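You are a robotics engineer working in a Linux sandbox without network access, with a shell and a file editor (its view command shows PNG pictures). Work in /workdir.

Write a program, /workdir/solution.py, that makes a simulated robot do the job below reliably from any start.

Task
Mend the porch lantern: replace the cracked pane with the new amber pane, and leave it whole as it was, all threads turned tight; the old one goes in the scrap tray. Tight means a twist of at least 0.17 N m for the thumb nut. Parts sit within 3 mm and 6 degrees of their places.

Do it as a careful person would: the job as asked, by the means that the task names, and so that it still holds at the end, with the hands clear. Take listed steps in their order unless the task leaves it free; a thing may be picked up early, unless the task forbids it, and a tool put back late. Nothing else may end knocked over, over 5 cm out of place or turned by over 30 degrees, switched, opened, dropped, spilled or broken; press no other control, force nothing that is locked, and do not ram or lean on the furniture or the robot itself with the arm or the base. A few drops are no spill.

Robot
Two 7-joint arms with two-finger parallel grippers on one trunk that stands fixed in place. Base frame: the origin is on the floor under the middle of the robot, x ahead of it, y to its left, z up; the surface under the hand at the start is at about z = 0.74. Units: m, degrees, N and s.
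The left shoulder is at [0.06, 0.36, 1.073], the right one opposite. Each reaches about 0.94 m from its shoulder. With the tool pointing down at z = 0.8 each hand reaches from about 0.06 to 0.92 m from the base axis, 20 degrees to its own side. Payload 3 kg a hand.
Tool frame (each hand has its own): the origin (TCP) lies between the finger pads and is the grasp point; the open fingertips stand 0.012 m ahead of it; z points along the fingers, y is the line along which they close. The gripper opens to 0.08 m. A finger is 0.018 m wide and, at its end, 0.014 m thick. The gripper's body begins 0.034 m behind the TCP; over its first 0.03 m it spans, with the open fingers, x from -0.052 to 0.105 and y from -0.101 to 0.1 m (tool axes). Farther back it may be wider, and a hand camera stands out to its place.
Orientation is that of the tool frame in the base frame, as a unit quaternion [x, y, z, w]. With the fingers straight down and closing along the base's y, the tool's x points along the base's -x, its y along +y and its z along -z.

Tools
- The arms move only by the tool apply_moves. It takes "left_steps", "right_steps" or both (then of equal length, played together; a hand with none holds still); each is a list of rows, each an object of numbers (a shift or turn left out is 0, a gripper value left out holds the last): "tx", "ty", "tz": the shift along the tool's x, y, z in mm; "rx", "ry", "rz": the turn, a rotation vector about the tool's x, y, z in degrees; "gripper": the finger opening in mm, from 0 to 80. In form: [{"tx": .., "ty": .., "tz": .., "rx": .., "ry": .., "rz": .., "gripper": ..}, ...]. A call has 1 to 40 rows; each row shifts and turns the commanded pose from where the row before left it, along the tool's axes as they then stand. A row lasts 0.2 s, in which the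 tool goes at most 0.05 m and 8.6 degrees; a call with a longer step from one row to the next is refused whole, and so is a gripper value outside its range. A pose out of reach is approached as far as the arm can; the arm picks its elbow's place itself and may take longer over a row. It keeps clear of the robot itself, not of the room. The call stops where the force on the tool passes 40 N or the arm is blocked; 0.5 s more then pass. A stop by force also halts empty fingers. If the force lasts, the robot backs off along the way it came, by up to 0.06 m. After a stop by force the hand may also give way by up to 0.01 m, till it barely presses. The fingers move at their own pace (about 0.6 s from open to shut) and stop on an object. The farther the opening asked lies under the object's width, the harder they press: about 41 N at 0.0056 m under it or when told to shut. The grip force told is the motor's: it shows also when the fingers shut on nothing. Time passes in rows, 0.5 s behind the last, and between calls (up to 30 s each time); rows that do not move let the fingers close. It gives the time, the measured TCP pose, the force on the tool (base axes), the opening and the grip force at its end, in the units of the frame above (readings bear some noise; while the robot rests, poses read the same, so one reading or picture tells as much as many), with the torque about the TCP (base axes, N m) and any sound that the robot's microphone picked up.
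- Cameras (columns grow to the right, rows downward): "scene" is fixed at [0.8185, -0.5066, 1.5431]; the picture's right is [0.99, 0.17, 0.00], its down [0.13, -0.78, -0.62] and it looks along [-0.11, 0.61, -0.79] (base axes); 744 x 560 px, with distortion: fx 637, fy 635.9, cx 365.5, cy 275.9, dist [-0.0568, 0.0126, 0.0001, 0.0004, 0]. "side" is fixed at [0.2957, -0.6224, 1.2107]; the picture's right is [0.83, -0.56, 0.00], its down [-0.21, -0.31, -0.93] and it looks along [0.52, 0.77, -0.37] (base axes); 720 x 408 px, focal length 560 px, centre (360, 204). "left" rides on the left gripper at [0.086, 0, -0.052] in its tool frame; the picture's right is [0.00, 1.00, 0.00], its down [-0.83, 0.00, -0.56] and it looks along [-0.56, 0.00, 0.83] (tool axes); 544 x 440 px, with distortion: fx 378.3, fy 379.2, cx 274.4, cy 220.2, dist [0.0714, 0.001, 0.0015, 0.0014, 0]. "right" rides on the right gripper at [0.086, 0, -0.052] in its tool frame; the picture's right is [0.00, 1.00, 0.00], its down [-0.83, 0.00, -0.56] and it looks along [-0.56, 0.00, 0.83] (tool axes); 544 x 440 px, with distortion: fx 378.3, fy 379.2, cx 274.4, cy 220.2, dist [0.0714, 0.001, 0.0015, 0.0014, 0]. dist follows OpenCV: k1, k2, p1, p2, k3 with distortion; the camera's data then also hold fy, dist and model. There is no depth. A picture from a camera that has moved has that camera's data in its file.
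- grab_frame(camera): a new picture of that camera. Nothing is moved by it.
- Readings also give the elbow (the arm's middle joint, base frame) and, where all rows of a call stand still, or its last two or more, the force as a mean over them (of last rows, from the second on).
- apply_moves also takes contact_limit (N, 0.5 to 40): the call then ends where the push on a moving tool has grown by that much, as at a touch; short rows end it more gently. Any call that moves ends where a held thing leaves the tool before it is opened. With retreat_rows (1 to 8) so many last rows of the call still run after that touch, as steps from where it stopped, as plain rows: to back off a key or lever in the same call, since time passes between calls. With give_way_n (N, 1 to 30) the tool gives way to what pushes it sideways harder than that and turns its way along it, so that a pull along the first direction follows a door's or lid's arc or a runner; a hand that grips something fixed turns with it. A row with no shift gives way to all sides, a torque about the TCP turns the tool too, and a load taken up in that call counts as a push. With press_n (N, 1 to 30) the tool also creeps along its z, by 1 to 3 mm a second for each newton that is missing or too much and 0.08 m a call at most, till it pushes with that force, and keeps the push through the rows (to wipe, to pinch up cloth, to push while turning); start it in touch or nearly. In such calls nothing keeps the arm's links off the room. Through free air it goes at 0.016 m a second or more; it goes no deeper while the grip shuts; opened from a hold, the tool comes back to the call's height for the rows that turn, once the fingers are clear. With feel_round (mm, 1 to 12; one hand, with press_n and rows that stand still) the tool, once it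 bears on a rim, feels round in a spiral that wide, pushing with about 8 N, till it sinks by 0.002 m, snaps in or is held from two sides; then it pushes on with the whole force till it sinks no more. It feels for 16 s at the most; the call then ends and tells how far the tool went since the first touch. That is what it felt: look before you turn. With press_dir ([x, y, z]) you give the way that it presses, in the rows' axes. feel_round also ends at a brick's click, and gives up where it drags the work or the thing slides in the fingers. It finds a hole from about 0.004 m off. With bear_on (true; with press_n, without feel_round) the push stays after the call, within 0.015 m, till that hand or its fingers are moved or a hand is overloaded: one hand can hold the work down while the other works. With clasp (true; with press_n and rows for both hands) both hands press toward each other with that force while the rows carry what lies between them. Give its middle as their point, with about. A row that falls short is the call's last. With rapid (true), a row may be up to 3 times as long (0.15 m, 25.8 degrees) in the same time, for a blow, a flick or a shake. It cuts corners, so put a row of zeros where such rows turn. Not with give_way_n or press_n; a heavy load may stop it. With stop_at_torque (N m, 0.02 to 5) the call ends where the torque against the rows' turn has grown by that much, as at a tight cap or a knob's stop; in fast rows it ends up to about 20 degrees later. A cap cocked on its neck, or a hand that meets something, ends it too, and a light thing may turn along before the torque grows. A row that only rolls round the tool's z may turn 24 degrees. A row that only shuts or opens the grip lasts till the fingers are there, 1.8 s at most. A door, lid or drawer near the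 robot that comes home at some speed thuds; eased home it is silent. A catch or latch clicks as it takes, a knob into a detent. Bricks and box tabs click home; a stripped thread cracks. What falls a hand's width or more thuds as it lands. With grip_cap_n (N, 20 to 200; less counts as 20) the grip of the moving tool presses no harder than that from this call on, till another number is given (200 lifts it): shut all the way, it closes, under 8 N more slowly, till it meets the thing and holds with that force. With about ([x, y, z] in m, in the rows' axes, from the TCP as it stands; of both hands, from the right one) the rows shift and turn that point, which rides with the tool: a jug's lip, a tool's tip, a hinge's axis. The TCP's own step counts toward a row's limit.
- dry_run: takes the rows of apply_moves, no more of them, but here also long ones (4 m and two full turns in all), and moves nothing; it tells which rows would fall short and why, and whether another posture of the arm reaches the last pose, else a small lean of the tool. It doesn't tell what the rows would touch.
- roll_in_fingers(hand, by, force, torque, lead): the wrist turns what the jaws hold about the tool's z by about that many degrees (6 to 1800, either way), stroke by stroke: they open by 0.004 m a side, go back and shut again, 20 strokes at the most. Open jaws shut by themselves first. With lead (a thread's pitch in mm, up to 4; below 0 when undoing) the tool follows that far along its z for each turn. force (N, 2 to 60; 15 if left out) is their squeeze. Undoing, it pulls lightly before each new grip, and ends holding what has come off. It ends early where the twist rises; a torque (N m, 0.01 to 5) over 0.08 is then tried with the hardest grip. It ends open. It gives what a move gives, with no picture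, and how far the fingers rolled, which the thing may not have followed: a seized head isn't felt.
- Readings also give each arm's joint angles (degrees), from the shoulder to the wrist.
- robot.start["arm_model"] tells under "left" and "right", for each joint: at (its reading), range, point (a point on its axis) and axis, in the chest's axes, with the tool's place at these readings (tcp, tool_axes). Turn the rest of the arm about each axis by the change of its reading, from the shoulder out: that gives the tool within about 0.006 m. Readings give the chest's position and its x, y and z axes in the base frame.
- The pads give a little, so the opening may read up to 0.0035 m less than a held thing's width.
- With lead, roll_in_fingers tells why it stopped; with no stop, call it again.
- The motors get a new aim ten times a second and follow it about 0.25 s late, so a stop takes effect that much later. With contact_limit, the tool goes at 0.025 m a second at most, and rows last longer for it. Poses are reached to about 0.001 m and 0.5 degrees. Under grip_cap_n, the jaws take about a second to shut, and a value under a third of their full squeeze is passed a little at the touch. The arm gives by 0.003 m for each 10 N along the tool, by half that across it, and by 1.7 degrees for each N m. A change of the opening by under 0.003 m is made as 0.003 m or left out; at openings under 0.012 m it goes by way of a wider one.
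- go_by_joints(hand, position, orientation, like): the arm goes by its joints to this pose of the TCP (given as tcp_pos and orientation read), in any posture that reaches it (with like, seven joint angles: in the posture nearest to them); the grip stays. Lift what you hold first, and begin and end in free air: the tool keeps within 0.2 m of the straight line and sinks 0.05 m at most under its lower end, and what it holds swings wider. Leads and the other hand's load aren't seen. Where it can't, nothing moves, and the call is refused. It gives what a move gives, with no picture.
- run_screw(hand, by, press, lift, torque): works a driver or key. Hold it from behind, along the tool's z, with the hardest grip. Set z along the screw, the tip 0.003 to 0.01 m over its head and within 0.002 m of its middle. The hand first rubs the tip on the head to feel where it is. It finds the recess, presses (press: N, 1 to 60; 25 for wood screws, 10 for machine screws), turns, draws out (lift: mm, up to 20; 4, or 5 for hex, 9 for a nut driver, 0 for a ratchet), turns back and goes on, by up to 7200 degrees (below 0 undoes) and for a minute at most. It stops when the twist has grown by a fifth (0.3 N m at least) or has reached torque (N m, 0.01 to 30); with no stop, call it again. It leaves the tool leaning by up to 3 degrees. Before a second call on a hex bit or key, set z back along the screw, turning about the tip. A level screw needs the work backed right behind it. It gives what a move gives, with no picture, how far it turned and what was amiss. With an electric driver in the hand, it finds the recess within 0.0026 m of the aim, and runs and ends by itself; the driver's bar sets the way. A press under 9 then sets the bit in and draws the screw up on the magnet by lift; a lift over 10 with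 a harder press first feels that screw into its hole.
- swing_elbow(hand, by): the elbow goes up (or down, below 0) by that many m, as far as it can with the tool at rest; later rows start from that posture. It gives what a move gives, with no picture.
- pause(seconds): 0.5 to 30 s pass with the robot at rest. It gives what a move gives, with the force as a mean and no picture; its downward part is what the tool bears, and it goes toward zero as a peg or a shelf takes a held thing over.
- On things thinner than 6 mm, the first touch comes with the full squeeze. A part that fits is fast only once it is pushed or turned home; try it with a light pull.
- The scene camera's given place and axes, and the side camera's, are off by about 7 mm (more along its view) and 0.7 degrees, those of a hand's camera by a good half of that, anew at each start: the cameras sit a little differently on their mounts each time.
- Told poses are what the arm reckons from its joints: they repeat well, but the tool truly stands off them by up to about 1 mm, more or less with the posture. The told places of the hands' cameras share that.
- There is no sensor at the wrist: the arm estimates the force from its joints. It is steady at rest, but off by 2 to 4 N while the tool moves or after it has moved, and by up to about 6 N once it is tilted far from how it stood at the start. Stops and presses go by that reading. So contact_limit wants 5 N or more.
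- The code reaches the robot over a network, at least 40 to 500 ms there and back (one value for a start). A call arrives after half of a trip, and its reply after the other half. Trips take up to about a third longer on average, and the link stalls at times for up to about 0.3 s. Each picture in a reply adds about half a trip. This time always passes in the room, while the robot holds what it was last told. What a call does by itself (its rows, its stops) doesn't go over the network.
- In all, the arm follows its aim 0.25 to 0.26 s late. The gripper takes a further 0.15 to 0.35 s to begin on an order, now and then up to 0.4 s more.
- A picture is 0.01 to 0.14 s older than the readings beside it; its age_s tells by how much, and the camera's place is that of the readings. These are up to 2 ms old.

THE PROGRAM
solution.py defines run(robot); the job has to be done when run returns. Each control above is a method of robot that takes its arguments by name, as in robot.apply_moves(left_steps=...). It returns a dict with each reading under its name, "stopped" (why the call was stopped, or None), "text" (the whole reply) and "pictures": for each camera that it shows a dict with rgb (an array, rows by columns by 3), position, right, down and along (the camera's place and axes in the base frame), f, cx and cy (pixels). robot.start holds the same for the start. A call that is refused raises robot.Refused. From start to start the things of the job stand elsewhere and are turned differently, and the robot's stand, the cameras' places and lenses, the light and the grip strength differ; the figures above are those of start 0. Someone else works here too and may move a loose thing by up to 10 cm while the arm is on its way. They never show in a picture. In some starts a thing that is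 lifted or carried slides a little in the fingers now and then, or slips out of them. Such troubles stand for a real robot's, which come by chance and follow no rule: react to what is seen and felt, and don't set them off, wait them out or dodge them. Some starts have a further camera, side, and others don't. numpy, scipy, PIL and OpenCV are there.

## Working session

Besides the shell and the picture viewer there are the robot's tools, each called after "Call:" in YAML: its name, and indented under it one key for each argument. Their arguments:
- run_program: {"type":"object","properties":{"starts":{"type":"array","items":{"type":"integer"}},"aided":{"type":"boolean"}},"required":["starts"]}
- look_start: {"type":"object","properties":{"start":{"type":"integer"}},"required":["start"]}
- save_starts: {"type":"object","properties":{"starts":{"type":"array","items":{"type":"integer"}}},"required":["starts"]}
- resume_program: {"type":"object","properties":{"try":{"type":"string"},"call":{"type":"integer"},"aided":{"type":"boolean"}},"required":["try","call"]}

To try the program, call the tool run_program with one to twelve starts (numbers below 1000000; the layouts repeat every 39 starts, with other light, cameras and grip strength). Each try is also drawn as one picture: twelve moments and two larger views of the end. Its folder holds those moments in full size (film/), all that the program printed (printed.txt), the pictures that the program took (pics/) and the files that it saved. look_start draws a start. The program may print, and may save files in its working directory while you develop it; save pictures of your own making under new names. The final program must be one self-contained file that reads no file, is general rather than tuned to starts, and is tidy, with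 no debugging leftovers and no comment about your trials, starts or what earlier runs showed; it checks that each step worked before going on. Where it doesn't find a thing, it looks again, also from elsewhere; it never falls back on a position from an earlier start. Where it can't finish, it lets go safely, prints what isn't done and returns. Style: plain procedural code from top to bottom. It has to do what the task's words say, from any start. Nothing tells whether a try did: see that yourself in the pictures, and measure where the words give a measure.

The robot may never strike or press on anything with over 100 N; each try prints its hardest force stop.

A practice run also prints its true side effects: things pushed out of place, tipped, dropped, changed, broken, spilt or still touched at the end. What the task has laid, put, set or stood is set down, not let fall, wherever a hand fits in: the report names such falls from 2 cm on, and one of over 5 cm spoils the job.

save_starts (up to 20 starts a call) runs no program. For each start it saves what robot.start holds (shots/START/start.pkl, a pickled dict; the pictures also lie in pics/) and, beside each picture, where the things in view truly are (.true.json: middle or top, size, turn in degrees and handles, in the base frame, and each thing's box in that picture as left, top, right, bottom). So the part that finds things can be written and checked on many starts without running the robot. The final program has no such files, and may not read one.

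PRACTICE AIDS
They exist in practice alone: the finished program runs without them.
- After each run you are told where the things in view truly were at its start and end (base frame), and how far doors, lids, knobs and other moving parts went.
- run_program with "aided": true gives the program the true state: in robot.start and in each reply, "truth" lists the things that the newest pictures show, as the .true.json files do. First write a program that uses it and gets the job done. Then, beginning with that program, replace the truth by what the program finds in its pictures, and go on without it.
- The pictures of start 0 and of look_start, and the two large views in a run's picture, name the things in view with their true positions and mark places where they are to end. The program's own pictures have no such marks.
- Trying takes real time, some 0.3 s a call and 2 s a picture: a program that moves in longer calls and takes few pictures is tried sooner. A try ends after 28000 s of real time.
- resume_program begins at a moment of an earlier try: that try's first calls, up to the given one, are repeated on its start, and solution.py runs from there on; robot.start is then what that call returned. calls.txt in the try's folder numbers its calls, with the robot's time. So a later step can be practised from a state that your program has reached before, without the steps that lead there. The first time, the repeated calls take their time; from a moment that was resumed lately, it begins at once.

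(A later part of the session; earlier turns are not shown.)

```bash
cd /workdir && cat src/job.py
```

```text
# Looking and grasping

def picture(hand):
    return developed(state["robot"].grab_frame(camera=hand)["pictures"][hand], state["mounts"].get(hand))


def look(hand, point, yaw, height, angle=28.0):
    """A picture of the point from that height above it, the line of sight at that angle to the vertical."""
    if apart(SHOULDER[hand], point) < NEAR and not holding(hand):
        hand = nearest_hand(point)
    height = max(height, safe_height(hand) + 0.052 - point[2])
    yaw = handy_yaw(hand, point, yaw)
    back = height * np.tan(np.radians(angle)) - 0.086
    travel(hand, point[:3] + (height - 0.052) * UP - back * heading(yaw), yaw)
    return picture(hand)


def seek(hand, see, guess, name, height=0.17):
    """Finds a thing where it is thought to be, else from higher up, from another side and round about."""
    aside = -60 if hand == "left" else 60
    for attempt, (yaw, *by) in enumerate([(0, 0, 0), (0, 0, 0), (aside, 0, 0), (0, -0.18, 0), (0, 0, 0.2), (0, 0, -0.2),
                                          (0, 0.12, 0), (-aside, 0, 0)]):
        middle = at(guess[:2] + by, *guess[2:])
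        first = found = see(look(hand, middle, yaw, 0.36 if attempt else height), middle)
        if found is not None and (attempt or apart(found, middle) > 0.03):
            found = see(look(hand, found, 0, height), found)
        if found is not None and apart(found, first) < 0.025:
            return found
    raise RuntimeError(name + " is not to be seen")


def free_place(hand, wish, radius, shun=None, by=ELBOW_ROOM + 0.01):
    """The nearest place to the wish with bare table round it, within reach and that far from what is to be shunned."""
    for yaw in (0, -60, 60):
        points, clearance = see_clearance(look(hand, at(wish, TABLE), yaw, 0.4, 24), wish)
        x, y = points[..., 0], points[..., 1]
        good = (clearance > radius) & reaches(hand, x, y) & reaches(hand, x - 0.01, y)
        if shun is not None:
            good &= apart((x, y), shun) > by
        if good.any():
            return points[good][np.argmin(apart((x[good], y[good]), wish))][:2]
    raise RuntimeError("there is no free place on the table")


def grasp(hand, see, pose, hold, opening, widths, above):
    """Takes a last look from just above and grips as hold(pose) says. Gives the thing's pose, or None on a miss."""
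    position, yaw, lean = hold(pose)
    along = pointing_down(yaw, lean)[:, 2]
    if travel(hand, position - above * along, yaw, opening):
        return None
    before, pose = pose, see(picture(hand), pose)
    if pose is None or apart(pose, before) > 0.012:
        return None
    position, yaw, lean = hold(pose)
    if settle(hand, position - min(above, 0.04) * along, yaw, lean) and not move(hand, position, yaw, lean, contact_limit=10):
        if widths[0] < grip(hand, 0) < widths[1]:
            return pose
    let_go(hand, opening)
    return None


def set_down(hand, position, yaw, opening, lean=UPRIGHT):
    """Lowers what is held till it rests on the table, and lets go."""
    if not travel(hand, position + 0.03 * UP, yaw) and holding(hand):
        move(hand, position - 0.006 * UP, yaw, lean, contact_limit=8)
    elif holding(hand):
        shift(hand, (position[2] - 0.006 - tool(hand)[0][2]) * UP, contact_limit=8)
    arrived = holding(hand)
    let_go(hand, opening)
    return arrived


# The lantern as a whole

def find_lantern(hand):
    """The roof looks the same after half a turn, but a lantern that has turned with a nut has left that stud in place."""
    studs = [stud_place(index, 0) for index in (0, 1)]
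    pose = seek(hand, see_roof if state["roofed"] else see_frame, state["lantern"], "the lantern")
    state["lantern"] = at(pose, POST_TOP, pose[3])
    if any(apart(stud_place(1 - index, 0), studs[index]) < 0.02 for index in (0, 1)):
        state["lantern"][3] += 180
    return state["lantern"]


def over_roof(point):
    return np.abs((point - state["lantern"][:3]) @ turn(state["lantern"][3]))[:2].max() < 0.066


def stud_place(index, z):
    return at(state["lantern"][:3] + turn(state["lantern"][3]) @ at(STUDS[index], 0), z)


def pane_place(lantern, z):
    """The pose of the pane to be changed, at that height, with the yaw pointing into the lantern."""
    yaw = lantern[3] + state["side"]
    return at(lantern[:3] - SIDE * heading(yaw), z, yaw)


def calibrate(hand):
    """Finds the error of the hand camera's mount by circling over the lantern."""
    sense = 1 if hand == "right" else -1
    for _ in range(3):
        lantern, views, poses = find_lantern(hand), [], []
        for yaw, rise, aside in ((-45, 0, 0), (0, 0, 0), (90, 0, 0), (180, 0, 0), (90, 0.1, -0.07), (0, 0.1, -0.07)):
            travel(hand, at(lantern, TABLE + 0.245 + rise) + aside * heading(sense * yaw + 45), sense * yaw)
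            view = picture(hand)
            pose, share = match(view, ROOF_WITH_NUTS, lantern, 0.02, 4, max(view["slack"], 0.002))
            if share > 0.55:
                views.append(view)
                poses.append(pose)
        if len(views) > 4:
            mount, pose = solve_mount(views, ROOF_WITH_NUTS, poses)
            if max(apart(fit(mounted(view, mount), ROOF_WITH_NUTS, pose, 0.0002)[0], pose) for view in views) < 0.0012:
                state["mounts"][hand], state["lantern"] = mount, pose
                return
    raise RuntimeError("the " + hand + " camera's pictures do not agree")


def grasp_knob(hand, roof, yaw):
    return grasp(hand, lambda *where: see_roof(*where, 0.002), roof,
                 lambda pose: (pose[:3] + KNOB * UP, yaw, UPRIGHT), 64, (0.03, 0.036), 0.05)


def grasp_wall(quarter, opening):
    """Pinches the top of a pane of the open lantern with the right hand: the one to be changed, or so many degrees on."""
    def hold(lantern):
        pane = pane_place(lantern + (0, 0, 0, quarter), SEAT + PANE_H - 0.018)
        return pane[:3], handy_yaw("right", pane, pane[3] + 90, 180), UPRIGHT

    return grasp("right", see_frame, state["lantern"], hold, opening, (0.001, 0.005), 0.1) is not None


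def move_lantern(goal):
    """Turns the lantern by its knob and then carries it just over the table, or slides it if no nut holds the roof.

    The jaws close along the way, so that it cannot swing over in them if its foot drags.
    """
    hand = min(SHOULDER, key=lambda name: max(apart(SHOULDER[name], goal), apart(SHOULDER[name], state["lantern"])))
    lift = 0.007 if any(state["screwed"]) else 0.0
    for _ in range(7):
        lantern = find_lantern(hand)
        swing = wrap(goal[3] - lantern[3])
        if apart(lantern, goal) < 0.003 and abs(swing) < 2.5:
            return
        place, yaw = lantern, mid_yaw(hand, lantern) - swing / 2
        if abs(swing) < 25:
            place, yaw = goal, wrap(bearing(lantern, goal) + 90, yaw, 180)
        if grasp_knob(hand, lantern, yaw) is not None:
            height = tool(hand)[0][2] + lift
            if not shift(hand, lift * UP, step=0.004):
                settle(hand, at(place, height), yaw + swing, within=0.001, step=0.012)
            shift(hand, -lift * UP, step=0.003)
            here, yaw_now, _ = tool(hand)
            state["lantern"] = at(here, POST_TOP, lantern[3] + yaw_now - yaw)
            let_go(hand, 64)
    raise RuntimeError("the lantern could not be moved")


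def keep_lantern_near(hand):
    lantern, work = find_lantern(hand), state["work"]
    if apart(lantern, work) > 0.05 or abs(wrap(lantern[3] - work[3])) > 40:
        move_lantern(work)


def inspect_pane(hand):
    """A picture from outside of the pane to be changed, and its share of dark lines, or None if it is gone."""
    pane = pane_place(find_lantern(hand), SEAT + PANE_H / 2)
    view = look(hand, pane[:3] + 0.015 * UP, pane[3], 0.22, 38)
    return view, see_cracks(view, pane[:3] - PANE_T / 2 * heading(pane[3]), heading(pane[3] + 90), UP)


def looks_cracked(hand):
    cracks = inspect_pane(hand)[1]
    return cracks is not None and cracks > CRACKED


def bring_lantern_near():
    rest("right")
    rest("left")
    hand = nearest_hand(find_lantern("left"))
    calibrate(hand)
    home = state["home"] = state["lantern"]
    wish = home[0] - 0.235, np.clip(home[1] - 0.02, -0.05, 0.1)
    state["work"] = at(free_place(hand, wish, 0.095), POST_TOP, home[3])
    move_lantern(state["work"])
    calibrate("right")
    calibrate("left")


def find_cracked_pane():
    """Finds the cracked side and turns it to the middle of the table, where a pane that slips is safest."""
    facing = wrap(state["lantern"][3], 0, 90) - state["lantern"][3]
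    for side in facing + np.array([0, -90, 90, 180] * 2):
        state["side"] = side
        if looks_cracked("right" if 45 < wrap(state["lantern"][3] + side) < 135 else "left"):
            state["work"][3] = 180 - side
            move_lantern(state["work"])
            return
    raise RuntimeError("no pane looks cracked")


def put_lantern_back():
    home = state["home"]
    hand = nearest_hand(home)
    points, clearance = see_clearance(look(hand, at(home, TABLE), 0, 0.33, 12), home)
    if clearance[len(points) // 2, len(points) // 2] < 0.05:
        home = at(free_place(hand, home, 0.07), *home[2:])
    move_lantern(home)


# The thumb nuts

def stroke_ends(place):
    middle = mid_yaw("left", place)
    return middle - STROKE / 2, middle + STROKE / 2


def grasp_nut_on_stud(index, top, yaw):
    """Grips the nut on that stud, whose top is at that height. Gives where the grip is."""
    height = max(NUT_GRIP, top + 0.002)
    for _ in range(3):
        nut = grasp("left", see_nut, at(stud_place(index, top), top, 0),
                    lambda pose: (at(pose, height), yaw, UPRIGHT), 34, (0.02, 0.025), 0.05)
        if nut is not None:
            return at(nut, height)
        find_lantern("left")
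    raise RuntimeError("a nut could not be gripped on its stud")


def lantern_turn():
    """Lets go of the nut and sees by how much the lantern has turned along with it."""
    before = state["lantern"][3]
    let_go("left", 31)
    return wrap(find_lantern("left")[3] - before)


def regrip_nut(place, yaw):
    grip("left", 31)
    spin("left", yaw - tool("left")[1])
    move("left", place, yaw)
    if grip("left", 0) < 0.008:
        raise RuntimeError("the fingers have lost the nut on its stud")


def run_nut(place, degrees):
    """Turns the gripped nut on its thread in quick strokes, anticlockwise if degrees is above 0."""
    sense, left = np.sign(degrees), abs(degrees)
    start = stroke_ends(place)[0 if sense > 0 else 1]
    for _ in range(int(left / STROKE) + 6):
        if abs(tool("left")[1] - start) > 10:
            regrip_nut(place, start)
        if sense < 0:
            shift("left", -0.002 * UP)
        first = tool("left")[1]
        spin("left", sense * min(left, STROKE), stop_at_torque=0.3)
        done = abs(tool("left")[1] - first)
        left -= done
        place = at(place, np.clip(place[2] + sense * done * 2e-6, NUT_GRIP, NUT_GRIP + 0.002))
        if left < 10:
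            return place
    raise RuntimeError("a nut binds on its thread")


def lift_nut_off(place):
    """Turns the gripped nut off the last of its thread under a light pull and lifts it till the stud shows bare."""
    for _ in range(4):
        regrip_nut(place, stroke_ends(place)[0])
        shift("left", 0.0016 * UP)
        play("left", [{"rz": -8, "tz": -0.04}] * (STROKE // 8))
        shift("left", 0.024 * UP, step=0.004)
        if holding("left") and see_stud(picture("left"), place) is None:
            move("left", place, contact_limit=12)
            if holding("left"):
                continue
        return
    raise RuntimeError("a nut will not come off its stud")


def unscrew(index):
    """Leaves the nut from that stud in the fingers, unless it slips out."""
    start = stroke_ends(stud_place(index, 0))[0]
    for rate in (4, 8, 24):
        grasp_nut_on_stud(index, NUT_TOP, start)
        shift("left", -0.003 * UP)
        spin("left", 60, rate)
        loosened = 60 - lantern_turn()
        if loosened > 30:
            break
    else:
        raise RuntimeError("a nut will not come loose")
    place = run_nut(grasp_nut_on_stud(index, NUT_TOP, start), THREAD - loosened - 170)
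    lift_nut_off(place)
    state["screwed"][index] = False


def parking_place(lantern):
    x, y = state["work"][:2]
    return free_place("left", (x - 0.01, min(y + 0.24, 0.31)), 0.055, lantern)


def park_nut(hand, place, yaw=0.0):
    """False if the nut slips out on the way."""
    arrived = holding(hand) and set_down(hand, at(place, TABLE + 0.015), yaw, 40)
    state["nut"] = tool(hand)[0][:2]
    return arrived


def nuts_on_roof():
    """The nuts that lie loose on the roof."""
    lantern = find_lantern("left")
    fixed = [stud_place(index, 0) for index in (0, 1) if state["screwed"][index]]
    return [nut for yaw in (0, -180) for nut in see_nuts_on(look("left", lantern, yaw, 0.22, 20), ROOF_TOP)
            if over_roof(nut) and all(apart(nut, stud) > 0.015 for stud in fixed)]


def grasp_loose_nut(hand, nut, height, yaw, opening):
    def see(view, guess):
        return min(see_nuts_on(view, nut[2] - 0.009), key=lambda found: apart(found, guess), default=None)

    return grasp(hand, see, nut, lambda found: (at(found, height), yaw, UPRIGHT), opening, (0.012, 0.029), 0.06)


def clear_roof():
    """Moves any nut that has dropped on the roof to the table."""
    for _ in range(6):
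        nuts = nuts_on_roof()
        if not nuts:
            return
        place = parking_place(state["lantern"])
        yaw = handy_yaw("left", nuts[0], bearing(nuts[0], state["lantern"]), 180)
        nut = grasp_loose_nut("left", nuts[0], NUT_GRIP, yaw, 40)
        if nut is not None:
            stud = min((stud_place(index, NUT_GRIP) for index in (0, 1)), key=lambda top: apart(top, nut))
            if apart(stud, nut) < 0.011:
                lift_nut_off(stud)
            park_nut("left", place)
    raise RuntimeError("a dropped nut could not be taken off the roof")


def take_nuts_off():
    for index in (0, 1):
        keep_lantern_near("left")
        place = parking_place(state["lantern"])
        unscrew(index)
        if not park_nut("left", place):
            clear_roof()
        state["parked"].append(state["nut"])


def find_nut():
    """A nut on the table, looked for where it was last and then all round the lantern."""
    lantern = state["lantern"]
    views = [(place, 0) for place in [state["nut"]] + state["parked"]]
    for distances in ((0.13, 0.13, 0.13, 0.13), (0.33, 0.28, 0.33, 0.22)):
        views += [(lantern[:3] - distance * heading(yaw), yaw) for yaw, distance in zip((-90, 0, 90, 180), distances)]
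    for place, yaw in views:
        view = look("left" if place[1] > -0.1 else "right", at(place, TABLE), yaw, 0.36, 18)
        for nut in sorted(see_nuts_on(view, TABLE), key=lambda nut: apart(nut, place)):
            sight = on_level(view, project(view, nut), ROOF_TOP)
            if not over_roof(sight) and nut[0] < state["home"][0] + 0.12 and 0.06 < apart(nut, lantern) < 0.55:
< truncated lines 363-593 >
...    view = look(nearest_hand(pane), pane, facing, 0.25)
            for seen in see_loose_panes(view, walls):
                axes = rotation(seen[3:])
                cracks = see_cracks(view, seen[:3], axes[:, 0], axes[:, 1], 0.36)
                if np.linalg.norm((seen - pane)[:3]) < 0.015 and cracks is not None and (cracks > CRACKED / 3) == cracked:
                    return seen[:3], axes
    raise RuntimeError("the dropped pane is not to be seen")


def draw_lantern_from(pane):
    """Draws the open lantern by its back wall away from the pane that leans on it."""
    lantern = find_lantern("right")
    inward = heading(lantern[3] + state["side"])
    way = 0.1 * (inward if (pane - lantern[:3]) @ inward < 0.03 else -inward)
    if apart(pane, lantern) > 0.16 or apart(lantern[:3] + way, state["work"]) > 0.155:
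        raise RuntimeError("the dropped pane stands where it cannot be laid flat")
    if grasp_wall(180, 24):
        shift("right", way, step=0.006)
        state["lantern"] = lantern + at(way, 0, 0)
        let_go("right", 24)


def slide_pane(start, goal, yaw, swing=0.0, opening=70):
    """Presses the spread fingertips on the pane at the start and draws it to the goal."""
    hand = nearest_hand((start[:2] + goal[:2]) / 2)
    yaw = handy_yaw(hand, start, yaw)
    if not travel(hand, at(start, TABLE + 0.075), yaw, opening):
        move(hand, at(start, TABLE + 0.008), yaw, contact_limit=6)
        last = mid_yaw(hand, goal) + np.clip(yaw + swing - mid_yaw(hand, goal), -155, 155)
        move(hand, at(goal, tool(hand)[0][2]), last, step=0.008, press_n=8)
    shift(hand, 0.03 * UP)


def slide_pane_on(pane, spot):
    """Draws the flat pane one stretch on its way round the lantern to the spot, turning it. Gives where it should be then."""
    lantern, lane = state["lantern"][:3], spot[:3] + (0.1, 0.075, 0)
    distance, angle, swing = apart(pane, lantern), wrap(bearing(lantern, pane), 80), wrap(spot[3] - pane[3], 0, 180)
    start, yaw = pane[:3], angle + 180
    if apart(pane, lane) < 0.14 and abs(swing) < 25:
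        goal = spot
    elif apart(pane, lane) < 0.03:
        goal = lane + (0.03, 0.1, 0)
    elif angle < -45:
        goal = lane
    elif distance > 0.24:
        goal, yaw, swing = lantern + 0.215 * heading(max(angle - 10, -20)), angle, 0.0
    else:
        next_angle = max(angle - 40, -52)
        goal, swing = lantern + 0.165 * heading(next_angle), next_angle - angle
        start = lantern + max(distance, 0.135) * heading(angle)
    slide_pane(start, goal[:2] + start[:2] - pane[:2], yaw, swing, 70 if apart(start, pane) < 0.005 else 24)
    return goal


def scoop_pane(pane):
    """Grips the pane by the end that hangs over the table's edge and holds it upright. Gives its foot in the tool's frame."""
    inward, yaw, level = heading(wrap(pane[3], 90, 180)), wrap(pane[3] - 90, 0, 180), np.array([-90.0, 0, 0])
    end = at(pane, TABLE + 0.0025) - (PANE_H / 2 - 0.022) * inward
    travel("right", end - 0.05 * inward + 0.2 * UP, yaw, 30)
    move("right", end - 0.05 * inward + 0.13 * UP, yaw, level)
    if not move("right", end - 0.05 * inward, yaw, level, contact_limit=10) and settle("right", end - 0.045 * inward, yaw, level):
        move("right", end, yaw, level, contact_limit=8)
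        if not 0.001 < grip("right", 0) < 0.005:
            grip("right", 30)
            shift("right", -0.05 * inward)
    shift("right", 0.02 * UP, step=0.005)
    here = tool("right")[0]
    move("right", at(here + 0.09 * inward * holding("right"), LOW_WITH_PANE), yaw)
    move("right", at(end + (0.1, 0.11, 0), LOW_WITH_PANE), yaw, step=0.03)
    return np.array([0, 0, PANE_H - 0.022])


def pick_up_pane(guess, cracked):
    """Takes up the dropped pane with the right hand. It is too wide for the jaws, so it is slid over the table's edge first.

    Gives its foot in the tool's frame, or None if it is the cracked one and lies in the tray.
    """
    spot = at(state["home"][:2] - (0.25, 0.4), TABLE, 80)
    view = look("right", spot[:3] - (0.05, 0, 0), -90, 0.27, 15)
    spot[1] = see_table_edge(view, spot[:3] - (0.05, 0, 0)) + PANE_H / 2 - 0.042
    pane = None
    for _ in range(16):
        if pane is None:
            guess, axes = find_loose_pane(guess, cracked)
            normal = axes[:, 2] * np.sign(axes[2, 2])
            if cracked and apart(guess, state["tray"]) < 0.027 and normal[2] > 0.9:
                return None
            if normal[2] < 0.75:
                draw_lantern_from(guess)
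                continue
            if guess[2] > TABLE + 0.006:
                downhill = bearing((0, 0), normal)
                slide_pane(guess + 0.02 * heading(downhill), guess + 0.08 * heading(downhill), downhill + 180, opening=40)
                continue
        elif apart(pane, spot) < 0.007 and abs(wrap(pane[3] - spot[3], 0, 180)) < 9:
            return scoop_pane(pane)
        else:
            guess = slide_pane_on(pane, spot)
        facing = bearing(guess, state["lantern"]) if apart(guess, state["lantern"]) < 0.22 else 0
        pane = see_flat_pane(look(nearest_hand(guess), at(guess, TABLE), facing, 0.25, 20), guess)
    raise RuntimeError("the dropped pane could not be picked up")


# The panes

def before_opening(distance, z):
    """The point that far outside the empty slots, and the yaw along them."""
    slot = pane_place(state["lantern"], z)
    return slot[:3] - distance * heading(slot[3]), slot[3] - 90


def carry_pane(hand, goal, yaw):
    """Takes the pane, if it is still held, straight to the goal, or else over the lantern if that is in the way."""
    way, yaw = np.linspace(tool(hand)[0], goal, 30), handy_yaw(hand, goal, yaw, 180)
    if holding(hand) and np.any((apart(way.T, state["lantern"]) < 0.115) & (way[:, 2] < OVER_WITH_PANE - 0.02)):
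        travel(hand, goal, yaw)
    elif holding(hand):
        move(hand, goal, yaw, step=0.03)


def held_pane(hand, foot):
    """The middle of the held pane's lower edge in the tool's frame; foot is where it was at the grip."""
    position, yaw, _ = tool(hand)
    for aside in (0.0, 0.03, -0.03, 0.06):
        if aside and holding(hand):
            move(hand, position + aside * heading(0), yaw)
        here, yaw_now, lean = tool(hand)
        sight = see_pane_tip(picture(hand), here, pointing_down(yaw_now, lean)) if holding(hand) else None
        if sight is not None:
            camera, way = sight
            corner = camera + way * (foot[0] + PANE_W / 2 - camera[0]) / way[0]
            if not corner[2] > foot[2] + 0.006:
                corner = camera + way * (foot[2] - camera[2]) / way[2]
            return corner - (PANE_W / 2, 0, 0)
    return None


def lay_in_tray(hand, tray, length):
    """Stands the held pane on the tray's floor and lets it sink back on one finger till it lies flat."""
    ahead = heading(wrap(tray[3], 0, 180))
    yaw, lean = handy_yaw(hand, tray, tray[3] + 90, 180), np.array([15.0, 0, 0])
    if pointing_down(yaw, lean)[:, 2] @ ahead < 0:
        lean = -lean
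    along = pointing_down(yaw, lean)[:, 2]
    across = np.cos(np.radians(15)) * ahead + np.sin(np.radians(15)) * UP
    foot = at(tray, TABLE + 0.004) + 0.067 * ahead
    for rise, options in ((0.04, {"step": 0.02}), (-0.006, {"contact_limit": 8})):
        if holding(hand):
            move(hand, foot - length * along + rise * UP, yaw, lean, **options)
    if not holding(hand):
        return
    grip(hand, 14)
    move(hand, foot - 0.098 * along, yaw, lean, step=0.006)
    grip(hand, 70)
    for slope in np.radians([40, 50, 60, 70, 78]):
        top = foot + PANE_H * (np.cos(slope) * UP - np.sin(slope) * ahead)
        move(hand, top + 0.033 * across + 0.006 * along, yaw, lean, step=0.006)
    shift(hand, -0.008 * ahead, step=0.002)
    shift(hand, 0.08 * UP)


def lies_in_tray(hand, tray):
    view = look(hand, tray, 0, 0.28)
    floor = patch(view, tray[:3] + 0.006 * UP, heading(tray[3]), heading(tray[3] + 90), (0.077, 0.062), 0.002)[0]
    rim = sample(view, project(view, placed(box(0.168, 0.137, 0.025, 0), tray)[None, :, :3]))
    return warm_share(floor) > 0.38 and warm_share(rim) < 0.06


def fetch_pane(lost_at, cracked):
    """Draws the pane out of the lantern's opening with the right hand, or else picks it up where it has dropped.

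    Gives the middle of its lower edge in the tool's frame.
    """
    for opening in (36, 70, 70):
        if inspect_pane("right")[1] is None:
            break
        if grasp_wall(0, opening):
            shift("right", (OVER_WITH_PANE - tool("right")[0][2]) * UP, step=0.008)
            carry_pane("right", *before_opening(0.085, OVER_WITH_PANE))
            return np.array([0, 0, PANE_H - 0.018])
    return pick_up_pane(lost_at, cracked)


def scrap_old_pane():
    hand, lost_at = "right", state["lantern"]
    tray = state["tray"] = seek(hand, see_tray, at(state["home"][:2] + (0.02, -0.22), TABLE, 0), "the scrap tray")
    if not looks_cracked(hand):
        raise RuntimeError("the cracked pane is not where it was")
    for _ in range(7):
        foot = fetch_pane(lost_at, True)
        if foot is None:
            return
        for before in (0.14, 0.0):
            carry_pane(hand, at(tray[:3] - before * heading(wrap(tray[3], 0, 180)), LOW_WITH_PANE), tray[3] + 90)
        if holding(hand):
            seen = see_tray(picture(hand), tray)
            tray = state["tray"] = seek(hand, see_tray, tray, "the scrap tray") if seen is None else seen
            seen = held_pane(hand, foot)
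            lay_in_tray(hand, tray, foot[2] + 0.01 if seen is None else seen[2])
        lost_at = tool(hand)[0]
        let_go(hand, 70)
        if lies_in_tray(hand, tray):
            return
    raise RuntimeError("the cracked pane is not in the tray")


def take_new_pane():
    """Draws the new pane out of its stand. Gives the middle of its lower edge in the tool's frame."""
    def hold(pane):
        yaw = wrap(pane[3], 0, 180)
        lean = np.array([pane[4] * np.sign(heading(yaw) @ heading(pane[3])), 0, 0])
        return pane[:3] + 0.024 * pointing_down(yaw, lean)[:, 2], yaw, lean

    for _ in range(5):
        pane = state["new pane"] = seek("left", see_new_pane, state["new pane"], "the new pane", 0.23)
        pane = grasp("left", see_new_pane, pane, hold, 30, (0.001, 0.005), 0.075)
        if pane is not None:
            position, yaw, lean = tool("left")
            axes = pointing_down(yaw, lean)
            foot = (pane[:3] - position) @ axes + (0, 0, PANE_H)
            shift("left", -0.06 * axes[:, 2], step=0.008)
            return foot
    raise RuntimeError("the new pane could not be taken from its stand")


def regrip_pane(hand, length):
    """Stands the held pane on the table to set it straight and grips it anew. Gives its foot in the tool's frame."""
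    place, yaw = before_opening(0.175, TABLE)
    yaw = handy_yaw(hand, place, yaw, 180)
    if not travel(hand, at(place, TABLE + length + 0.03), yaw):
        move(hand, at(place, TABLE + length - 0.008), yaw, contact_limit=8)
    if holding(hand):
        grip(hand, 13)
        settle(hand, at(place, TABLE + PANE_H - 0.024), yaw)
        grip(hand, 0)
        length = tool(hand)[0][2] - TABLE
        shift(hand, 0.04 * UP)
    return np.array([np.nan, 0, length])


def lower_into_slots(hand, foot):
    """Lines the held pane up with its slots and lowers it to its seat. False if it catches on the way."""
    for height, descend in ((STUD_TOP + 0.03, False), (POST_TOP + 0.005, True)):
        for checked in (False, True):
            slot = pane_place(state["lantern"], height)
            yaw = handy_yaw(hand, slot, slot[3] - 90, 180)
            goal = slot[:3] - pointing_down(yaw) @ foot
            if descend and not checked and move(hand, goal, yaw, contact_limit=7):
                return False
            if not settle(hand, goal, yaw, within=0.0004) or not holding(hand):
                return False
            if not checked:
                seen = see_frame(picture(hand), state["lantern"])
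                if seen is None or apart(seen, state["lantern"]) > 0.008:
                    return False
                state["lantern"] = seen
    shift(hand, -0.007 * UP, step=0.002)
    wiggle = [(0, 1), (0, -1), (0, -1), (0, 1), (1, 1), (0, -1), (0, -1), (-1, 0), (-1, 0), (0, 1), (0, 1), (1, -1)]
    play(hand, [{"tx": along, "ty": 1.6 * across} for along, across in wiggle])
    if shift(hand, -0.012 * UP, contact_limit=7):
        return False
    shift(hand, (max(SEAT + foot[2] - 0.002, STUD_TOP - 0.032) - tool(hand)[0][2]) * UP, contact_limit=12)
    return True


def pane_is_seated(hand):
    view, cracks = inspect_pane(hand)
    top = pane_place(state["lantern"], SEAT + PANE_H) + (0, 0, 0, 90)
    seen = see_pane_top(view, [top])
    return cracks is not None and seen is not None and abs((seen - top)[:3] @ heading(top[3] + 90)) < 0.002


def fit_new_pane():
    state["new pane"] = at(state["home"][:2] + (0, 0.16), TABLE + 0.127, 0)
    find_lantern("left")
    hand, foot = "left", take_new_pane()
    for _ in range(9):
        carry_pane(hand, *before_opening(0.085, OVER_WITH_PANE))
        seen = held_pane(hand, foot)
        if (seen is None or not lower_into_slots(hand, seen)) and holding(hand):
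            shift(hand, (OVER_WITH_PANE - tool(hand)[0][2]) * UP, step=0.008)
            find_lantern(hand)
            foot = regrip_pane(hand, foot[2] if seen is None else seen[2])
            continue
        lost_at = tool(hand)[0]
        let_go(hand, 24)
        if pane_is_seated(hand):
            return
        if see_new_pane(look("left", state["new pane"], 0, 0.23), state["new pane"]) is not None:
            hand, foot = "left", take_new_pane()
        else:
            hand, foot = "right", fetch_pane(lost_at, False)
    raise RuntimeError("the new pane would not go into its slots")


# The job

def withdraw():
    """Sets down whatever is still held and takes both hands clear."""
    for hand in sorted(REST, key=lambda name: name != state["working"]):
        if holding(hand):
            shift(hand, (TABLE + 0.012 - tool(hand)[0][2]) * UP, contact_limit=8)
            let_go(hand, reading(hand, "gripper_width") * 1000 + 12)
        rest(hand)


def run(robot):
    state.clear()
    state.update(robot=robot, now=robot.start, mounts={}, shut={"left": False, "right": False}, working=None,
                 lantern=np.array([0.72, 0.05, POST_TOP, 0.0]), roofed=True, screwed=[True, True], parked=[])
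    steps = [bring_lantern_near, find_cracked_pane, take_nuts_off, take_roof_off, scrap_old_pane,
             fit_new_pane, put_roof_on, put_nuts_on, put_lantern_back]
    try:
        while steps:
            steps[0]()
            steps.pop(0)
        print("The lantern is mended.")
    except (RuntimeError, robot.Refused) as trouble:
        print(f"Stopped, as {trouble}. Not done:", ", ".join(step.__name__.replace("_", " ") for step in steps))
    withdraw()
```

```bash
cd /workdir && cat src/vision.py src/things.py
```

```text
# Cameras

def mounted(view, mount):
    """The view with its camera shifted and turned by the error of its mount."""
    position, axes = view["told"]
    return dict(view, position=position + axes @ mount[:3], axes=axes @ rotation(mount[3:]))


def developed(shot, mount):
    """A hand camera's picture above the fingers, white-balanced and smoothed; the mount may be None if unknown."""
    rgb = shot["rgb"][:330].astype(np.float32)
    grey = np.ptp(rgb, axis=2) < 0.22 * rgb.max(axis=2)
    cast = rgb[grey].mean(axis=0) if grey.mean() > 0.05 else np.ones(3, np.float32)
    axes = Rotation.from_matrix(np.column_stack([shot["right"], shot["down"], shot["along"]])).as_matrix()
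    lens = np.array([[shot["f"], 0, shot["cx"]], [0, shot.get("fy", shot["f"]), shot["cy"]], [0, 0, 1]])
    view = {"rgb": cv2.GaussianBlur(rgb * (cast.mean() / cast), (0, 0), 0.7), "lens": lens,
            "dist": np.array(shot.get("dist", np.zeros(5)), float), "told": (np.array(shot["position"]), axes),
            "slack": 0.006 if mount is None else 0.0}
    return mounted(view, np.zeros(6) if mount is None else mount)


def project(view, points):
    local = (points - view["position"]) @ view["axes"]
    x, y = np.moveaxis(local[..., :2] / np.maximum(local[..., 2:], 0.001), -1, 0)
    k1, k2, p1, p2, k3 = view["dist"]
    r2 = np.minimum(x * x + y * y, 2.0)
    swell = 1 + r2 * (k1 + r2 * (k2 + r2 * k3))
    bent = [x * swell + 2 * p1 * x * y + p2 * (r2 + 2 * x * x), y * swell + p1 * (r2 + 2 * y * y) + 2 * p2 * x * y]
    return np.stack(bent, axis=-1) * np.diag(view["lens"])[:2] + view["lens"][:2, 2]


def ray(view, pixel):
    flat = cv2.undistortPoints(np.array([[pixel]], float), view["lens"], view["dist"]).ravel()
    return view["axes"] @ np.append(flat, 1.0)


def on_level(view, pixel, z):
    way = ray(view, pixel)
    return view["position"] + way * (z - view["position"][2]) / way[2]


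def sample(view, pixels):
    """Colours at a 2-d array of pixels, NaN outside the picture."""
    return cv2.remap(view["rgb"], pixels.astype(np.float32), None, cv2.INTER_LINEAR, borderValue=(np.nan,) * 3)


def patch(view, middle, first, second, half, cell):
    """The picture as it falls on a rectangle in the room, and that rectangle's points."""
    a, b = (np.arange(-round(size / cell), round(size / cell) + 1) * cell for size in half)
    points = middle + a[:, None, None] * np.asarray(first) + b[None, :, None] * np.asarray(second)
    return sample(view, project(view, points)), points


def tint(rgb):
    """Warmth (0 for grey, 1 for no blue) and hue (0 for red, 1 for yellow)."""
    red, green, blue = np.moveaxis(np.nan_to_num(rgb), -1, 0)
    return (red - blue) / np.maximum(np.maximum(red, green), 30), (green - blue) / np.maximum(red - blue, 1)


# Outlines: rows of a point, the edge's direction, and 1, -1 or 0 for more, less or any glow on its left

GLOW = np.array([1.0, 0.2, -0.6], np.float32)


def polygon(corners, z, shade, spacing=0.004):
    rows = []
    for start, end in zip(np.array(corners), np.roll(corners, -1, axis=0)):
        length = np.linalg.norm(end - start)
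        count = max(round(length / spacing), 1)
        rows += [[*start + (end - start) * (k + 0.5) / count, z, *(end - start) / length, 0, shade] for k in range(count)]
    return np.array(rows)


def box(length, width, z, shade, middle=(0, 0), spacing=0.004):
    corners = np.array([[-1, -1], [1, -1], [1, 1], [-1, 1]]) * (length / 2, width / 2) + middle
    return polygon(corners, z, shade, spacing)


def circle(radius, z, shade, count=24):
    return np.array([[*radius * heading(a)[:2], z, *heading(a + 90), shade] for a in np.arange(count) * 360 / count])


def placed(outline, pose):
    axes = turn(pose[3])
    return np.column_stack([outline[:, :3] @ axes.T + pose[:3], outline[:, 3:6] @ axes.T, outline[:, 6]])


def edges(view, outline, reach):
    """For each outline point: the strongest edge nearby, its normal, whether there is one, and whether it is in view."""
    pixels = project(view, outline[:, :3])
    along = project(view, outline[:, :3] + 0.0005 * outline[:, 3:6]) - pixels
    along /= np.linalg.norm(along, axis=1, keepdims=True) + 1e-9
    across = along[:, ::-1] * (1, -1)
    steps = np.arange(-2 * reach - 2, 2 * reach + 3) / 2
    line = pixels[:, None] + steps[:, None] * across[:, None]
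    profile = np.mean([sample(view, line + k * along[:, None]) for k in (-1.5, 0, 1.5)], axis=0)
    shown = np.isfinite(profile).all(axis=(1, 2))
    slope, steps, shade = np.nan_to_num(profile[:, 4:] - profile[:, :-4]), steps[2:-2], outline[:, 6:]
    strength = np.where(shade == 0, np.sqrt((slope ** 2).mean(axis=2)), shade * (slope @ GLOW))
    before, peak, after = strength[:, :-2], strength[:, 1:-1], strength[:, 2:]
    merit = np.where((peak >= before) & (peak > after) & (peak > 2.5), np.sqrt(np.abs(peak)), 0)
    best = np.arange(len(outline)), np.argmax(merit * np.exp(-(steps[1:-1] / reach) ** 2), axis=1)
    bend = np.minimum(before[best] - 2 * peak[best] + after[best], -1e-6)
    offset = steps[1:-1][best[1]] + np.clip((before[best] - after[best]) / bend / 4, -0.5, 0.5)
    return pixels + offset[:, None] * across, across, shown & (merit[best] > 0), shown


def misses(view, outline, marks):
    pixels, across, found, _ = marks
    return ((project(view, outline[:, :3]) - pixels) * across).sum(axis=1) * found


def fit(view, outline, pose, slack):
    """The pose (x, y, z, yaw) laid on the picture's edges, and the share of the outline that they bear out."""
    level, scale = pose[2], np.array([0.001, 0.001, 0.001, 1.0])
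    for reach in (6, 3, 2):
        marks = edges(view, placed(outline, pose), reach)

        def cost(change):
            trial = pose + change * scale
            miss = misses(view, placed(outline, trial), marks)
            return np.concatenate([miss / np.sqrt(1 + (3 * miss / reach) ** 2), [(trial[2] - level) / slack], 0.03 * change])

        pose = pose + least_squares(cost, np.zeros(4), max_nfev=15).x * scale
    close = marks[2] & (np.abs(misses(view, placed(outline, pose), marks)) < 1.0)
    return pose, close.sum() / max(marks[3].sum(), 0.6 * len(outline))


def candidates(view, outline, guess, reach, swing, count, cell=0.002):
    """The poses within reach and swing of the guess at which the outline best matches the picture's edges."""
    size, rim = int(reach / cell) + 1, int(np.linalg.norm(outline[:, :2], axis=1).max() / cell) + 2
    slopes, fields = {}, {}
    for z in set(outline[:, 2]):
        flat = patch(view, guess[:3] + z * UP, (1, 0, 0), (0, 1, 0), [(size + rim) * cell] * 2, cell / 2)[0]
        flat = cv2.GaussianBlur(flat, (5, 5), 1.0)
        slopes[z] = [np.nan_to_num(slope[::2, ::2]) for slope in np.gradient(flat, axis=(0, 1))]
    yaws = guess[3] + np.arange(-swing, swing + 1, 2.0)
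    scores = np.zeros((len(yaws), 2 * size + 1, 2 * size + 1), np.float32)
    for score, yaw in zip(scores, yaws):
        for z, (x, y, _, dx, dy, _, shade) in zip(outline[::2, 2], placed(outline[::2], np.array([0, 0, 0, yaw]))):
            key = z, round(np.degrees(np.arctan2(dy, dx)) / 15) % 24, shade
            if key not in fields:
                cos, sin, _ = heading(key[1] * 15).astype(np.float32)
                across, along = cos * slopes[z][1] - sin * slopes[z][0], cos * slopes[z][0] + sin * slopes[z][1]
                along = np.abs(along).mean(axis=2)
                across = np.maximum(shade * (across @ GLOW), 0) if shade else np.abs(across).mean(axis=2)
                fields[key] = np.maximum(across - along, 0) / (across + along + 1.5)
            row, column = rim + round(x / cell), rim + round(y / cell)
            score += fields[key][row:row + 2 * size + 1, column:column + 2 * size + 1]
    poses = []
    for _ in range(count):
        layer, row, column = np.unravel_index(np.argmax(scores), scores.shape)
        poses.append(np.array([guess[0] + (row - size) * cell, guess[1] + (column - size) * cell, guess[2], yaws[layer]]))
        scores[max(layer - 4, 0):layer + 5, max(row - 2, 0):row + 3, max(column - 2, 0):column + 3] = 0
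    return poses


def match(view, outline, guess, reach, swing, slack=0.0002):
    """The best fit near the guess; slack is how unsure its height is."""
    levels = np.arange(-int(slack / 0.003), int(slack / 0.003) + 1) * 0.006
    fits = [fit(view, outline, pose, slack) for level in levels
            for pose in candidates(view, outline, guess + (0, 0, level, 0), reach, swing, 4)]
    return max(fits, key=lambda found: found[1])


def solve_mount(views, outline, poses):
    """The error of the camera's mount that brings several views of the standing lantern into accord."""
    scale = np.array([0.003, 0.003, 0.006, 0.35, 0.35, 0.35, 0.001, 0.001, 1.0])
    values = np.append(np.zeros(6), np.mean(poses, axis=0)[[0, 1, 3]])
    for spread in (20.0, 1.0, 0.6):
        marks = [edges(view, placed(outline, pose), 2) for view, pose in zip(views, poses)]

        def cost(change):
            trial = values + change * scale
            shape = placed(outline, np.insert(trial[6:], 2, POST_TOP))
            miss = np.concatenate([misses(mounted(view, trial[:6]), shape, mark) for view, mark in zip(views, marks)])
            return np.concatenate([miss / np.sqrt(1 + (miss / spread) ** 2), 1.5 * (trial / scale)[:6]])

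        values = values + least_squares(cost, np.zeros(9)).x * scale
        views, poses = [mounted(view, values[:6]) for view in views], [np.insert(values[6:], 2, POST_TOP)] * len(views)
    return values[:6], poses[0]


# The things of the job, as the cameras see them

SEARCH = 0.16  # how far round a guess a thing is looked for
CRACKED = 0.02  # the share of dark lines from which a pane counts as cracked
STUDS = np.array([[-SIDE, SIDE], [SIDE, -SIDE]])
ROOF = np.vstack([box(0.1286, 0.1286, 0.003, 0), circle(0.036, 0.004, 0, 32), circle(0.017, 0.047, 0)])
ROOF_WITH_NUTS = np.vstack([ROOF] + [placed(circle(0.01185, 0.018, 1), at(stud, 0, 0)) for stud in STUDS])
ROOF_WITH_HOLES = np.vstack([ROOF] + [placed(circle(0.0045, 0.004, 0, 12), at(stud, 0, 0)) for stud in STUDS])
NUT, UPTURNED_NUT = (np.vstack([circle(0.01185, z, 1, 36), circle(0.0034, 0, -1, 12)]) for z in (0, -0.005))
PANE_TOP = np.vstack([box(PANE_W, PANE_T, 0, 1)] + [box(PANE_W, PANE_T, 0, 1, spacing=1)[1::2]] * 3)
WALL = np.vstack([box(PANE_W, PANE_T, -0.001, 1, (0, SIDE), 0.006), box(0.018, 0.018, 0, 0, (SIDE, SIDE), 0.002)])
FRAME = np.vstack([placed(WALL, at((0, 0), 0, yaw)) for yaw in (0, 90, 180, 270)])
TRAY = np.vstack([box(0.154, 0.123, 0.025, -1), box(0.16, 0.13, 0.025, 1), box(0.15, 0.119, 0.004, 1)])
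STAND = box(0.11, 0.06, 0.03, 0, spacing=0.003)
FLAT_PANE = box(PANE_H, PANE_W, PANE_T / 2, 1)
WALL_HULL = np.vstack([box(0.016, 0.1, z, 0, (SIDE, 0)) for z in (0, SEAT - POST_TOP)])
CORNERS = np.array([[-1, -1, 0], [1, -1, 0], [1, 1, 0], [-1, 1, 0]]) * (PANE_W / 2, PANE_H / 2, 0)
PANE_RIM = np.linspace(CORNERS, np.roll(CORNERS, -1, axis=0), 6, endpoint=False).reshape(-1, 3)


def ring(view, middle, radius):
    """The colours in view on a level circle."""
    points = middle + radius * np.array([[heading(angle) for angle in range(0, 360, 15)]])
    colours = sample(view, project(view, points))[0]
    return colours[np.isfinite(colours[:, 0])]


def warm_share(colours):
    return np.mean(tint(colours)[0] > 0.28) if colours.size else 0.5


def see_roof(view, guess, slack=0.0002):
    """The roof's pose, turned so that its holes lie at STUDS and as near to the guess as that allows."""
    pose, share = match(view, ROOF, guess, SEARCH, 45, max(slack, view["slack"]))
    if share < 0.6 or warm_share(ring(view, pose[:3] + 0.004 * UP, 0.044)) > 0.4:
        return None
    marks = np.ones(2)
    for quarter in (0, 1):
        for hole in STUDS:
            middle = pose[:3] + turn(pose[3] + 90 * quarter) @ at(hole, 0.004)
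            spot, around = ring(view, middle, 0.0028), ring(view, middle, 0.015)
            if len(spot) and len(around):
                marks[quarter] = max(marks[quarter], np.abs(spot - np.median(around, axis=0)).mean())
    return at(pose, pose[2], wrap(pose[3] + 90 * (marks[1] > 2.5 * marks[0] + 2), guess[3], 180))


def see_held_roof(view, guess):
    """The pose of the roof in the fingers, which may have slid down from the guess."""
    fits = [fit(view, ROOF_WITH_HOLES, guess - (0, 0, slide, 0), 0.002) for slide in np.arange(5) * 0.002]
    pose, share = fit(view, ROOF_WITH_HOLES, max(fits, key=lambda found: found[1])[0], 0.002)
    return pose if share > 0.42 else None


def see_frame(view, guess):
    """The pose of the open lantern's top."""
    pose, share = match(view, FRAME, guess, SEARCH, 44)
    return pose if share > 0.45 else None


def see_tray(view, guess):
    pose, share = match(view, TRAY, guess, SEARCH, 90)
    return pose if share > 0.4 and warm_share(ring(view, pose[:3] + 0.025 * UP, 0.059)) < 0.45 else None


def see_pane_top(view, guesses):
    top, share = max((fit(view, PANE_TOP, guess, 0.0002) for guess in guesses), key=lambda found: found[1])
    strip = patch(view, top[:3], heading(top[3]), UP, (0.035, 0), 0.002)[0]
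    return top if share > 0.45 and warm_share(strip[np.isfinite(strip[..., 0])]) > 0.7 else None


def see_new_pane(view, guess):
    """The pose of the top edge of the pane in its stand, and then the pane's lean."""
    found = []
    for stand in candidates(view, STAND, at(guess, TABLE, guess[3]), SEARCH, 90, 16):
        stand, share = fit(view, STAND, stand, 0.0002)
        across = heading(stand[3] + 90)
        guesses = [at(stand[:3] + off * across, TABLE + 0.127, stand[3]) for off in (-0.006, 0, 0.006)]
        top = see_pane_top(view, guesses) if share > 0.6 else None
        if top is not None:
            lean = np.degrees((top - stand)[:3] @ across / PANE_H)
            face = patch(view, top[:3] - 0.02 * UP, heading(top[3]), UP, (0.035, 0), 0.002)[0]
            warmth, hue = np.median(tint(face), axis=(1, 2))
            if abs(lean) < 4.5 and warmth > 0.41 and hue > 0.43:
                found.append((share + warmth, np.append(top, lean)))
    return max(found, key=lambda pair: pair[0], default=(0, None))[1]


def see_nut(view, guess, slack=0.0002):
    """The pose of an upright nut's top."""
    pose, share = match(view, NUT, guess, 0.008, 0, slack)
    upright = share > max(0.6, match(view, UPTURNED_NUT, guess, 0.008, 0, slack)[1])
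    return pose if upright and warm_share(ring(view, pose[:3], 0.008)) > 0.75 else None


def blobs(view, mask, z):
    """Middle, width and length of each compact patch of the mask, were it at that height."""
    mask = cv2.morphologyEx(mask.astype(np.uint8), cv2.MORPH_OPEN, np.ones((3, 3)))
    found = []
    for rim in cv2.findContours(mask, cv2.RETR_EXTERNAL, cv2.CHAIN_APPROX_NONE)[0]:
        hull = cv2.moments(cv2.convexHull(rim))
        whole = rim.min() > 0 and (rim.max(axis=0) < np.flip(mask.shape) - 1).all()
        if whole and hull["m00"] > 15 and cv2.contourArea(rim) > 0.75 * hull["m00"]:
            middle = on_level(view, (hull["m10"] / hull["m00"], hull["m01"] / hull["m00"]), z)
            pixel = (middle - view["position"]) @ view["axes"][:, 2] / view["lens"][0, 0]
            found.append((middle, *(np.sort(cv2.minAreaRect(rim)[1]) + 1) * pixel))
    return found


def see_stud(view, guess):
    """The top of a bare stud that stands out of the roof."""
    for middle, width, length in blobs(view, tint(view["rgb"])[0] > 0.28, (ROOF_TOP + STUD_TOP) / 2):
        if apart(middle, guess) < 0.005 and 0.004 < width < 0.009 and length < 0.015:
            return at(middle, STUD_TOP)
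    return None


def see_nuts_on(view, level):
    """The middles of the nuts that lie on that level, flat or on their rims."""
    warmth, hue = tint(view["rgb"])
    return [middle for middle, width, length in blobs(view, (warmth > 0.33) & (hue > 0.59), level + 0.009)
            if 0.0125 < width < 0.031 and 0.021 < length < 0.036 and warm_share(ring(view, middle, 0.021)) < 0.55]


def see_cracks(view, middle, across, along, warmth=0.5):
    """The share of dark lines in the pane that lies in those directions, or None if there is no pane."""
    face = patch(view, middle, across, along, (0.022, 0.025), 0.0005)[0]
    glow = face @ GLOW
    if not np.isfinite(glow).all() or np.mean(tint(face)[0] > warmth) < 0.6:
        return None
    return np.mean(glow < 0.85 * cv2.GaussianBlur(glow, (0, 0), 10))


def fit_pane(view, rim, stray):
    """The middle and rotation vector of a pane with those pixels on its rim, and the share of them that bear it out.

    The stray tells how far each pixel of the picture is from where a pane can be.
    """
    sight = cv2.undistortPoints(rim[:, None], view["lens"], view["dist"])

    def cost(pose):
        points = pose[:3] + PANE_RIM @ rotation(pose[3:]).T
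        local = (points[:4] - view["position"]) @ view["axes"]
        corners = local[:, :2] / local[:, 2:]
        sides = np.roll(corners, -1, axis=0) - corners
        inside = ((sight - corners) * sides[:, ::-1] * (1, -1)).sum(axis=2) / np.linalg.norm(sides, axis=1)
        outside = map_coordinates(stray, project(view, points).T[::-1], order=1)
        height = points[:, 2].min() - TABLE - PANE_T / 2
        return np.concatenate([(inside * np.sign(inside.sum())).min(axis=1) * view["lens"][0, 0], 2 * outside, [1000 * height] * 6])

    middle = on_level(view, rim.mean(axis=0), TABLE + 0.03)
    best = min((least_squares(cost, np.append(middle, start), x_scale=[0.001] * 3 + [1] * 3, loss="soft_l1", max_nfev=30)
                for start in Rotation.random(30, random_state=0).as_rotvec(degrees=True)), key=lambda result: result.cost)
    return best.x, np.mean(np.abs(best.fun) < 2.5)


def see_loose_panes(view, walls):
    """The middles and rotation vectors of what may be panes, in any posture, other than the lantern's walls."""
    hidden = np.zeros(view["rgb"].shape[:2], np.uint8)
    for wall in walls:
        cv2.fillConvexPoly(hidden, cv2.convexHull(project(view, placed(WALL_HULL, wall)[:, :3]).astype(np.int32)), 1)
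    hidden[[0, -1]] = hidden[:, [0, -1]] = 1
    warmth, hue = tint(view["rgb"])
    amber = (warmth > 0.36) & (hue > 0.4) & (warmth * view["rgb"][..., 0] > 0.5 * np.median(view["rgb"]))
    amber = cv2.morphologyEx(amber.astype(np.uint8), cv2.MORPH_CLOSE, np.ones((5, 5)))
    amber = cv2.morphologyEx(amber, cv2.MORPH_OPEN, np.ones((5, 5)))
    stray, unsure = cv2.distanceTransform(1 - (amber | hidden), cv2.DIST_L2, 5), cv2.dilate(hidden, np.ones((5, 5)))
    count, labels = cv2.connectedComponents(amber & ~hidden)
    panes = []
    for blob in (labels == label for label in range(1, count)):
        if 1500 < blob.sum() < 50000 and np.median(warmth[blob]) > 0.455 and np.median(hue[blob]) > 0.48:
            rim = cv2.findContours(blob.astype(np.uint8), cv2.RETR_EXTERNAL, cv2.CHAIN_APPROX_NONE)[0][0][:, 0]
            rim = rim[unsure[rim[:, 1], rim[:, 0]] == 0]
            if len(rim) > 130:
                panes.append(fit_pane(view, rim[::len(rim) // 65].astype(float), stray))
    return [pane for pane, share in panes if share > 0.85]


def see_flat_pane(view, guess):
    """The pose of a pane that lies flat on the table, with the yaw along its length."""
    pose, share = match(view, FLAT_PANE, at(guess, TABLE, 0), 0.08, 90)
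    return pose if share > 0.7 and warm_share(ring(view, pose[:3], 0.035)) > 0.7 else None


def see_table_edge(view, guess):
    """Where the table ends on the right."""
    strip, points = patch(view, guess, heading(90), heading(0), (0.08, 0.1), 0.001)
    change = np.abs(np.gradient(np.median(strip, axis=1), axis=0)).sum(axis=1)
    return points[np.argmax(np.nan_to_num(change)), 0, 1]


def see_pane_tip(view, position, axes):
    """The line of sight, in the tool's frame, to the lower corner of the pane in the fingers."""
    near_edge = position + np.array([[PANE_W / 2, 0, 0.04], [PANE_W / 2, 0, 0.18]]) @ axes.T
    (column, row), (top_column, top_row) = project(view, near_edge)
    rows = np.arange(row, max(top_row, 1), -0.25)
    columns = np.interp(rows, (top_row, row), (top_column, column))[:, None] + np.arange(-16, 16.1, 0.25)
    strip = sample(view, np.dstack([columns, np.broadcast_to(rows[:, None], columns.shape)]))
    chroma = strip[..., 0] - strip[..., 2]
    peak = np.median(chroma[:40].max(axis=1))
    labels = cv2.connectedComponents((chroma > peak / 2).astype(np.uint8))[1]
    pane = labels == labels[0, np.argmax(chroma[0])]
    last = np.flatnonzero(pane.any(axis=1))[-1]
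    end = slice(last - 24, last - 7)
    if peak < 30 or not 24 < last < len(rows) - 1 or not 4 < pane[end].sum(axis=1).mean() / 4 < 11:
        return None
    return (view["position"] - position) @ axes, ray(view, (columns[end][pane[end]].mean(), rows[last])) @ axes


def see_clearance(view, middle):
    """Points of the table round the middle, and how far each lies from anything but bare table."""
    flat, points = patch(view, at(middle, TABLE), (1, 0, 0), (0, 1, 0), (0.3, 0.3), 0.002)
    light = cv2.GaussianBlur(np.log(flat.mean(axis=2) + 15), (5, 5), 1.0)
    bare = (np.hypot(*np.gradient(light)) < 0.04) & (np.abs(tint(flat)[0]) < 0.2)
    return points, cv2.distanceTransform(np.pad(bare, 1).astype(np.uint8), cv2.DIST_L2, 5)[1:-1, 1:-1] * 0.002
```

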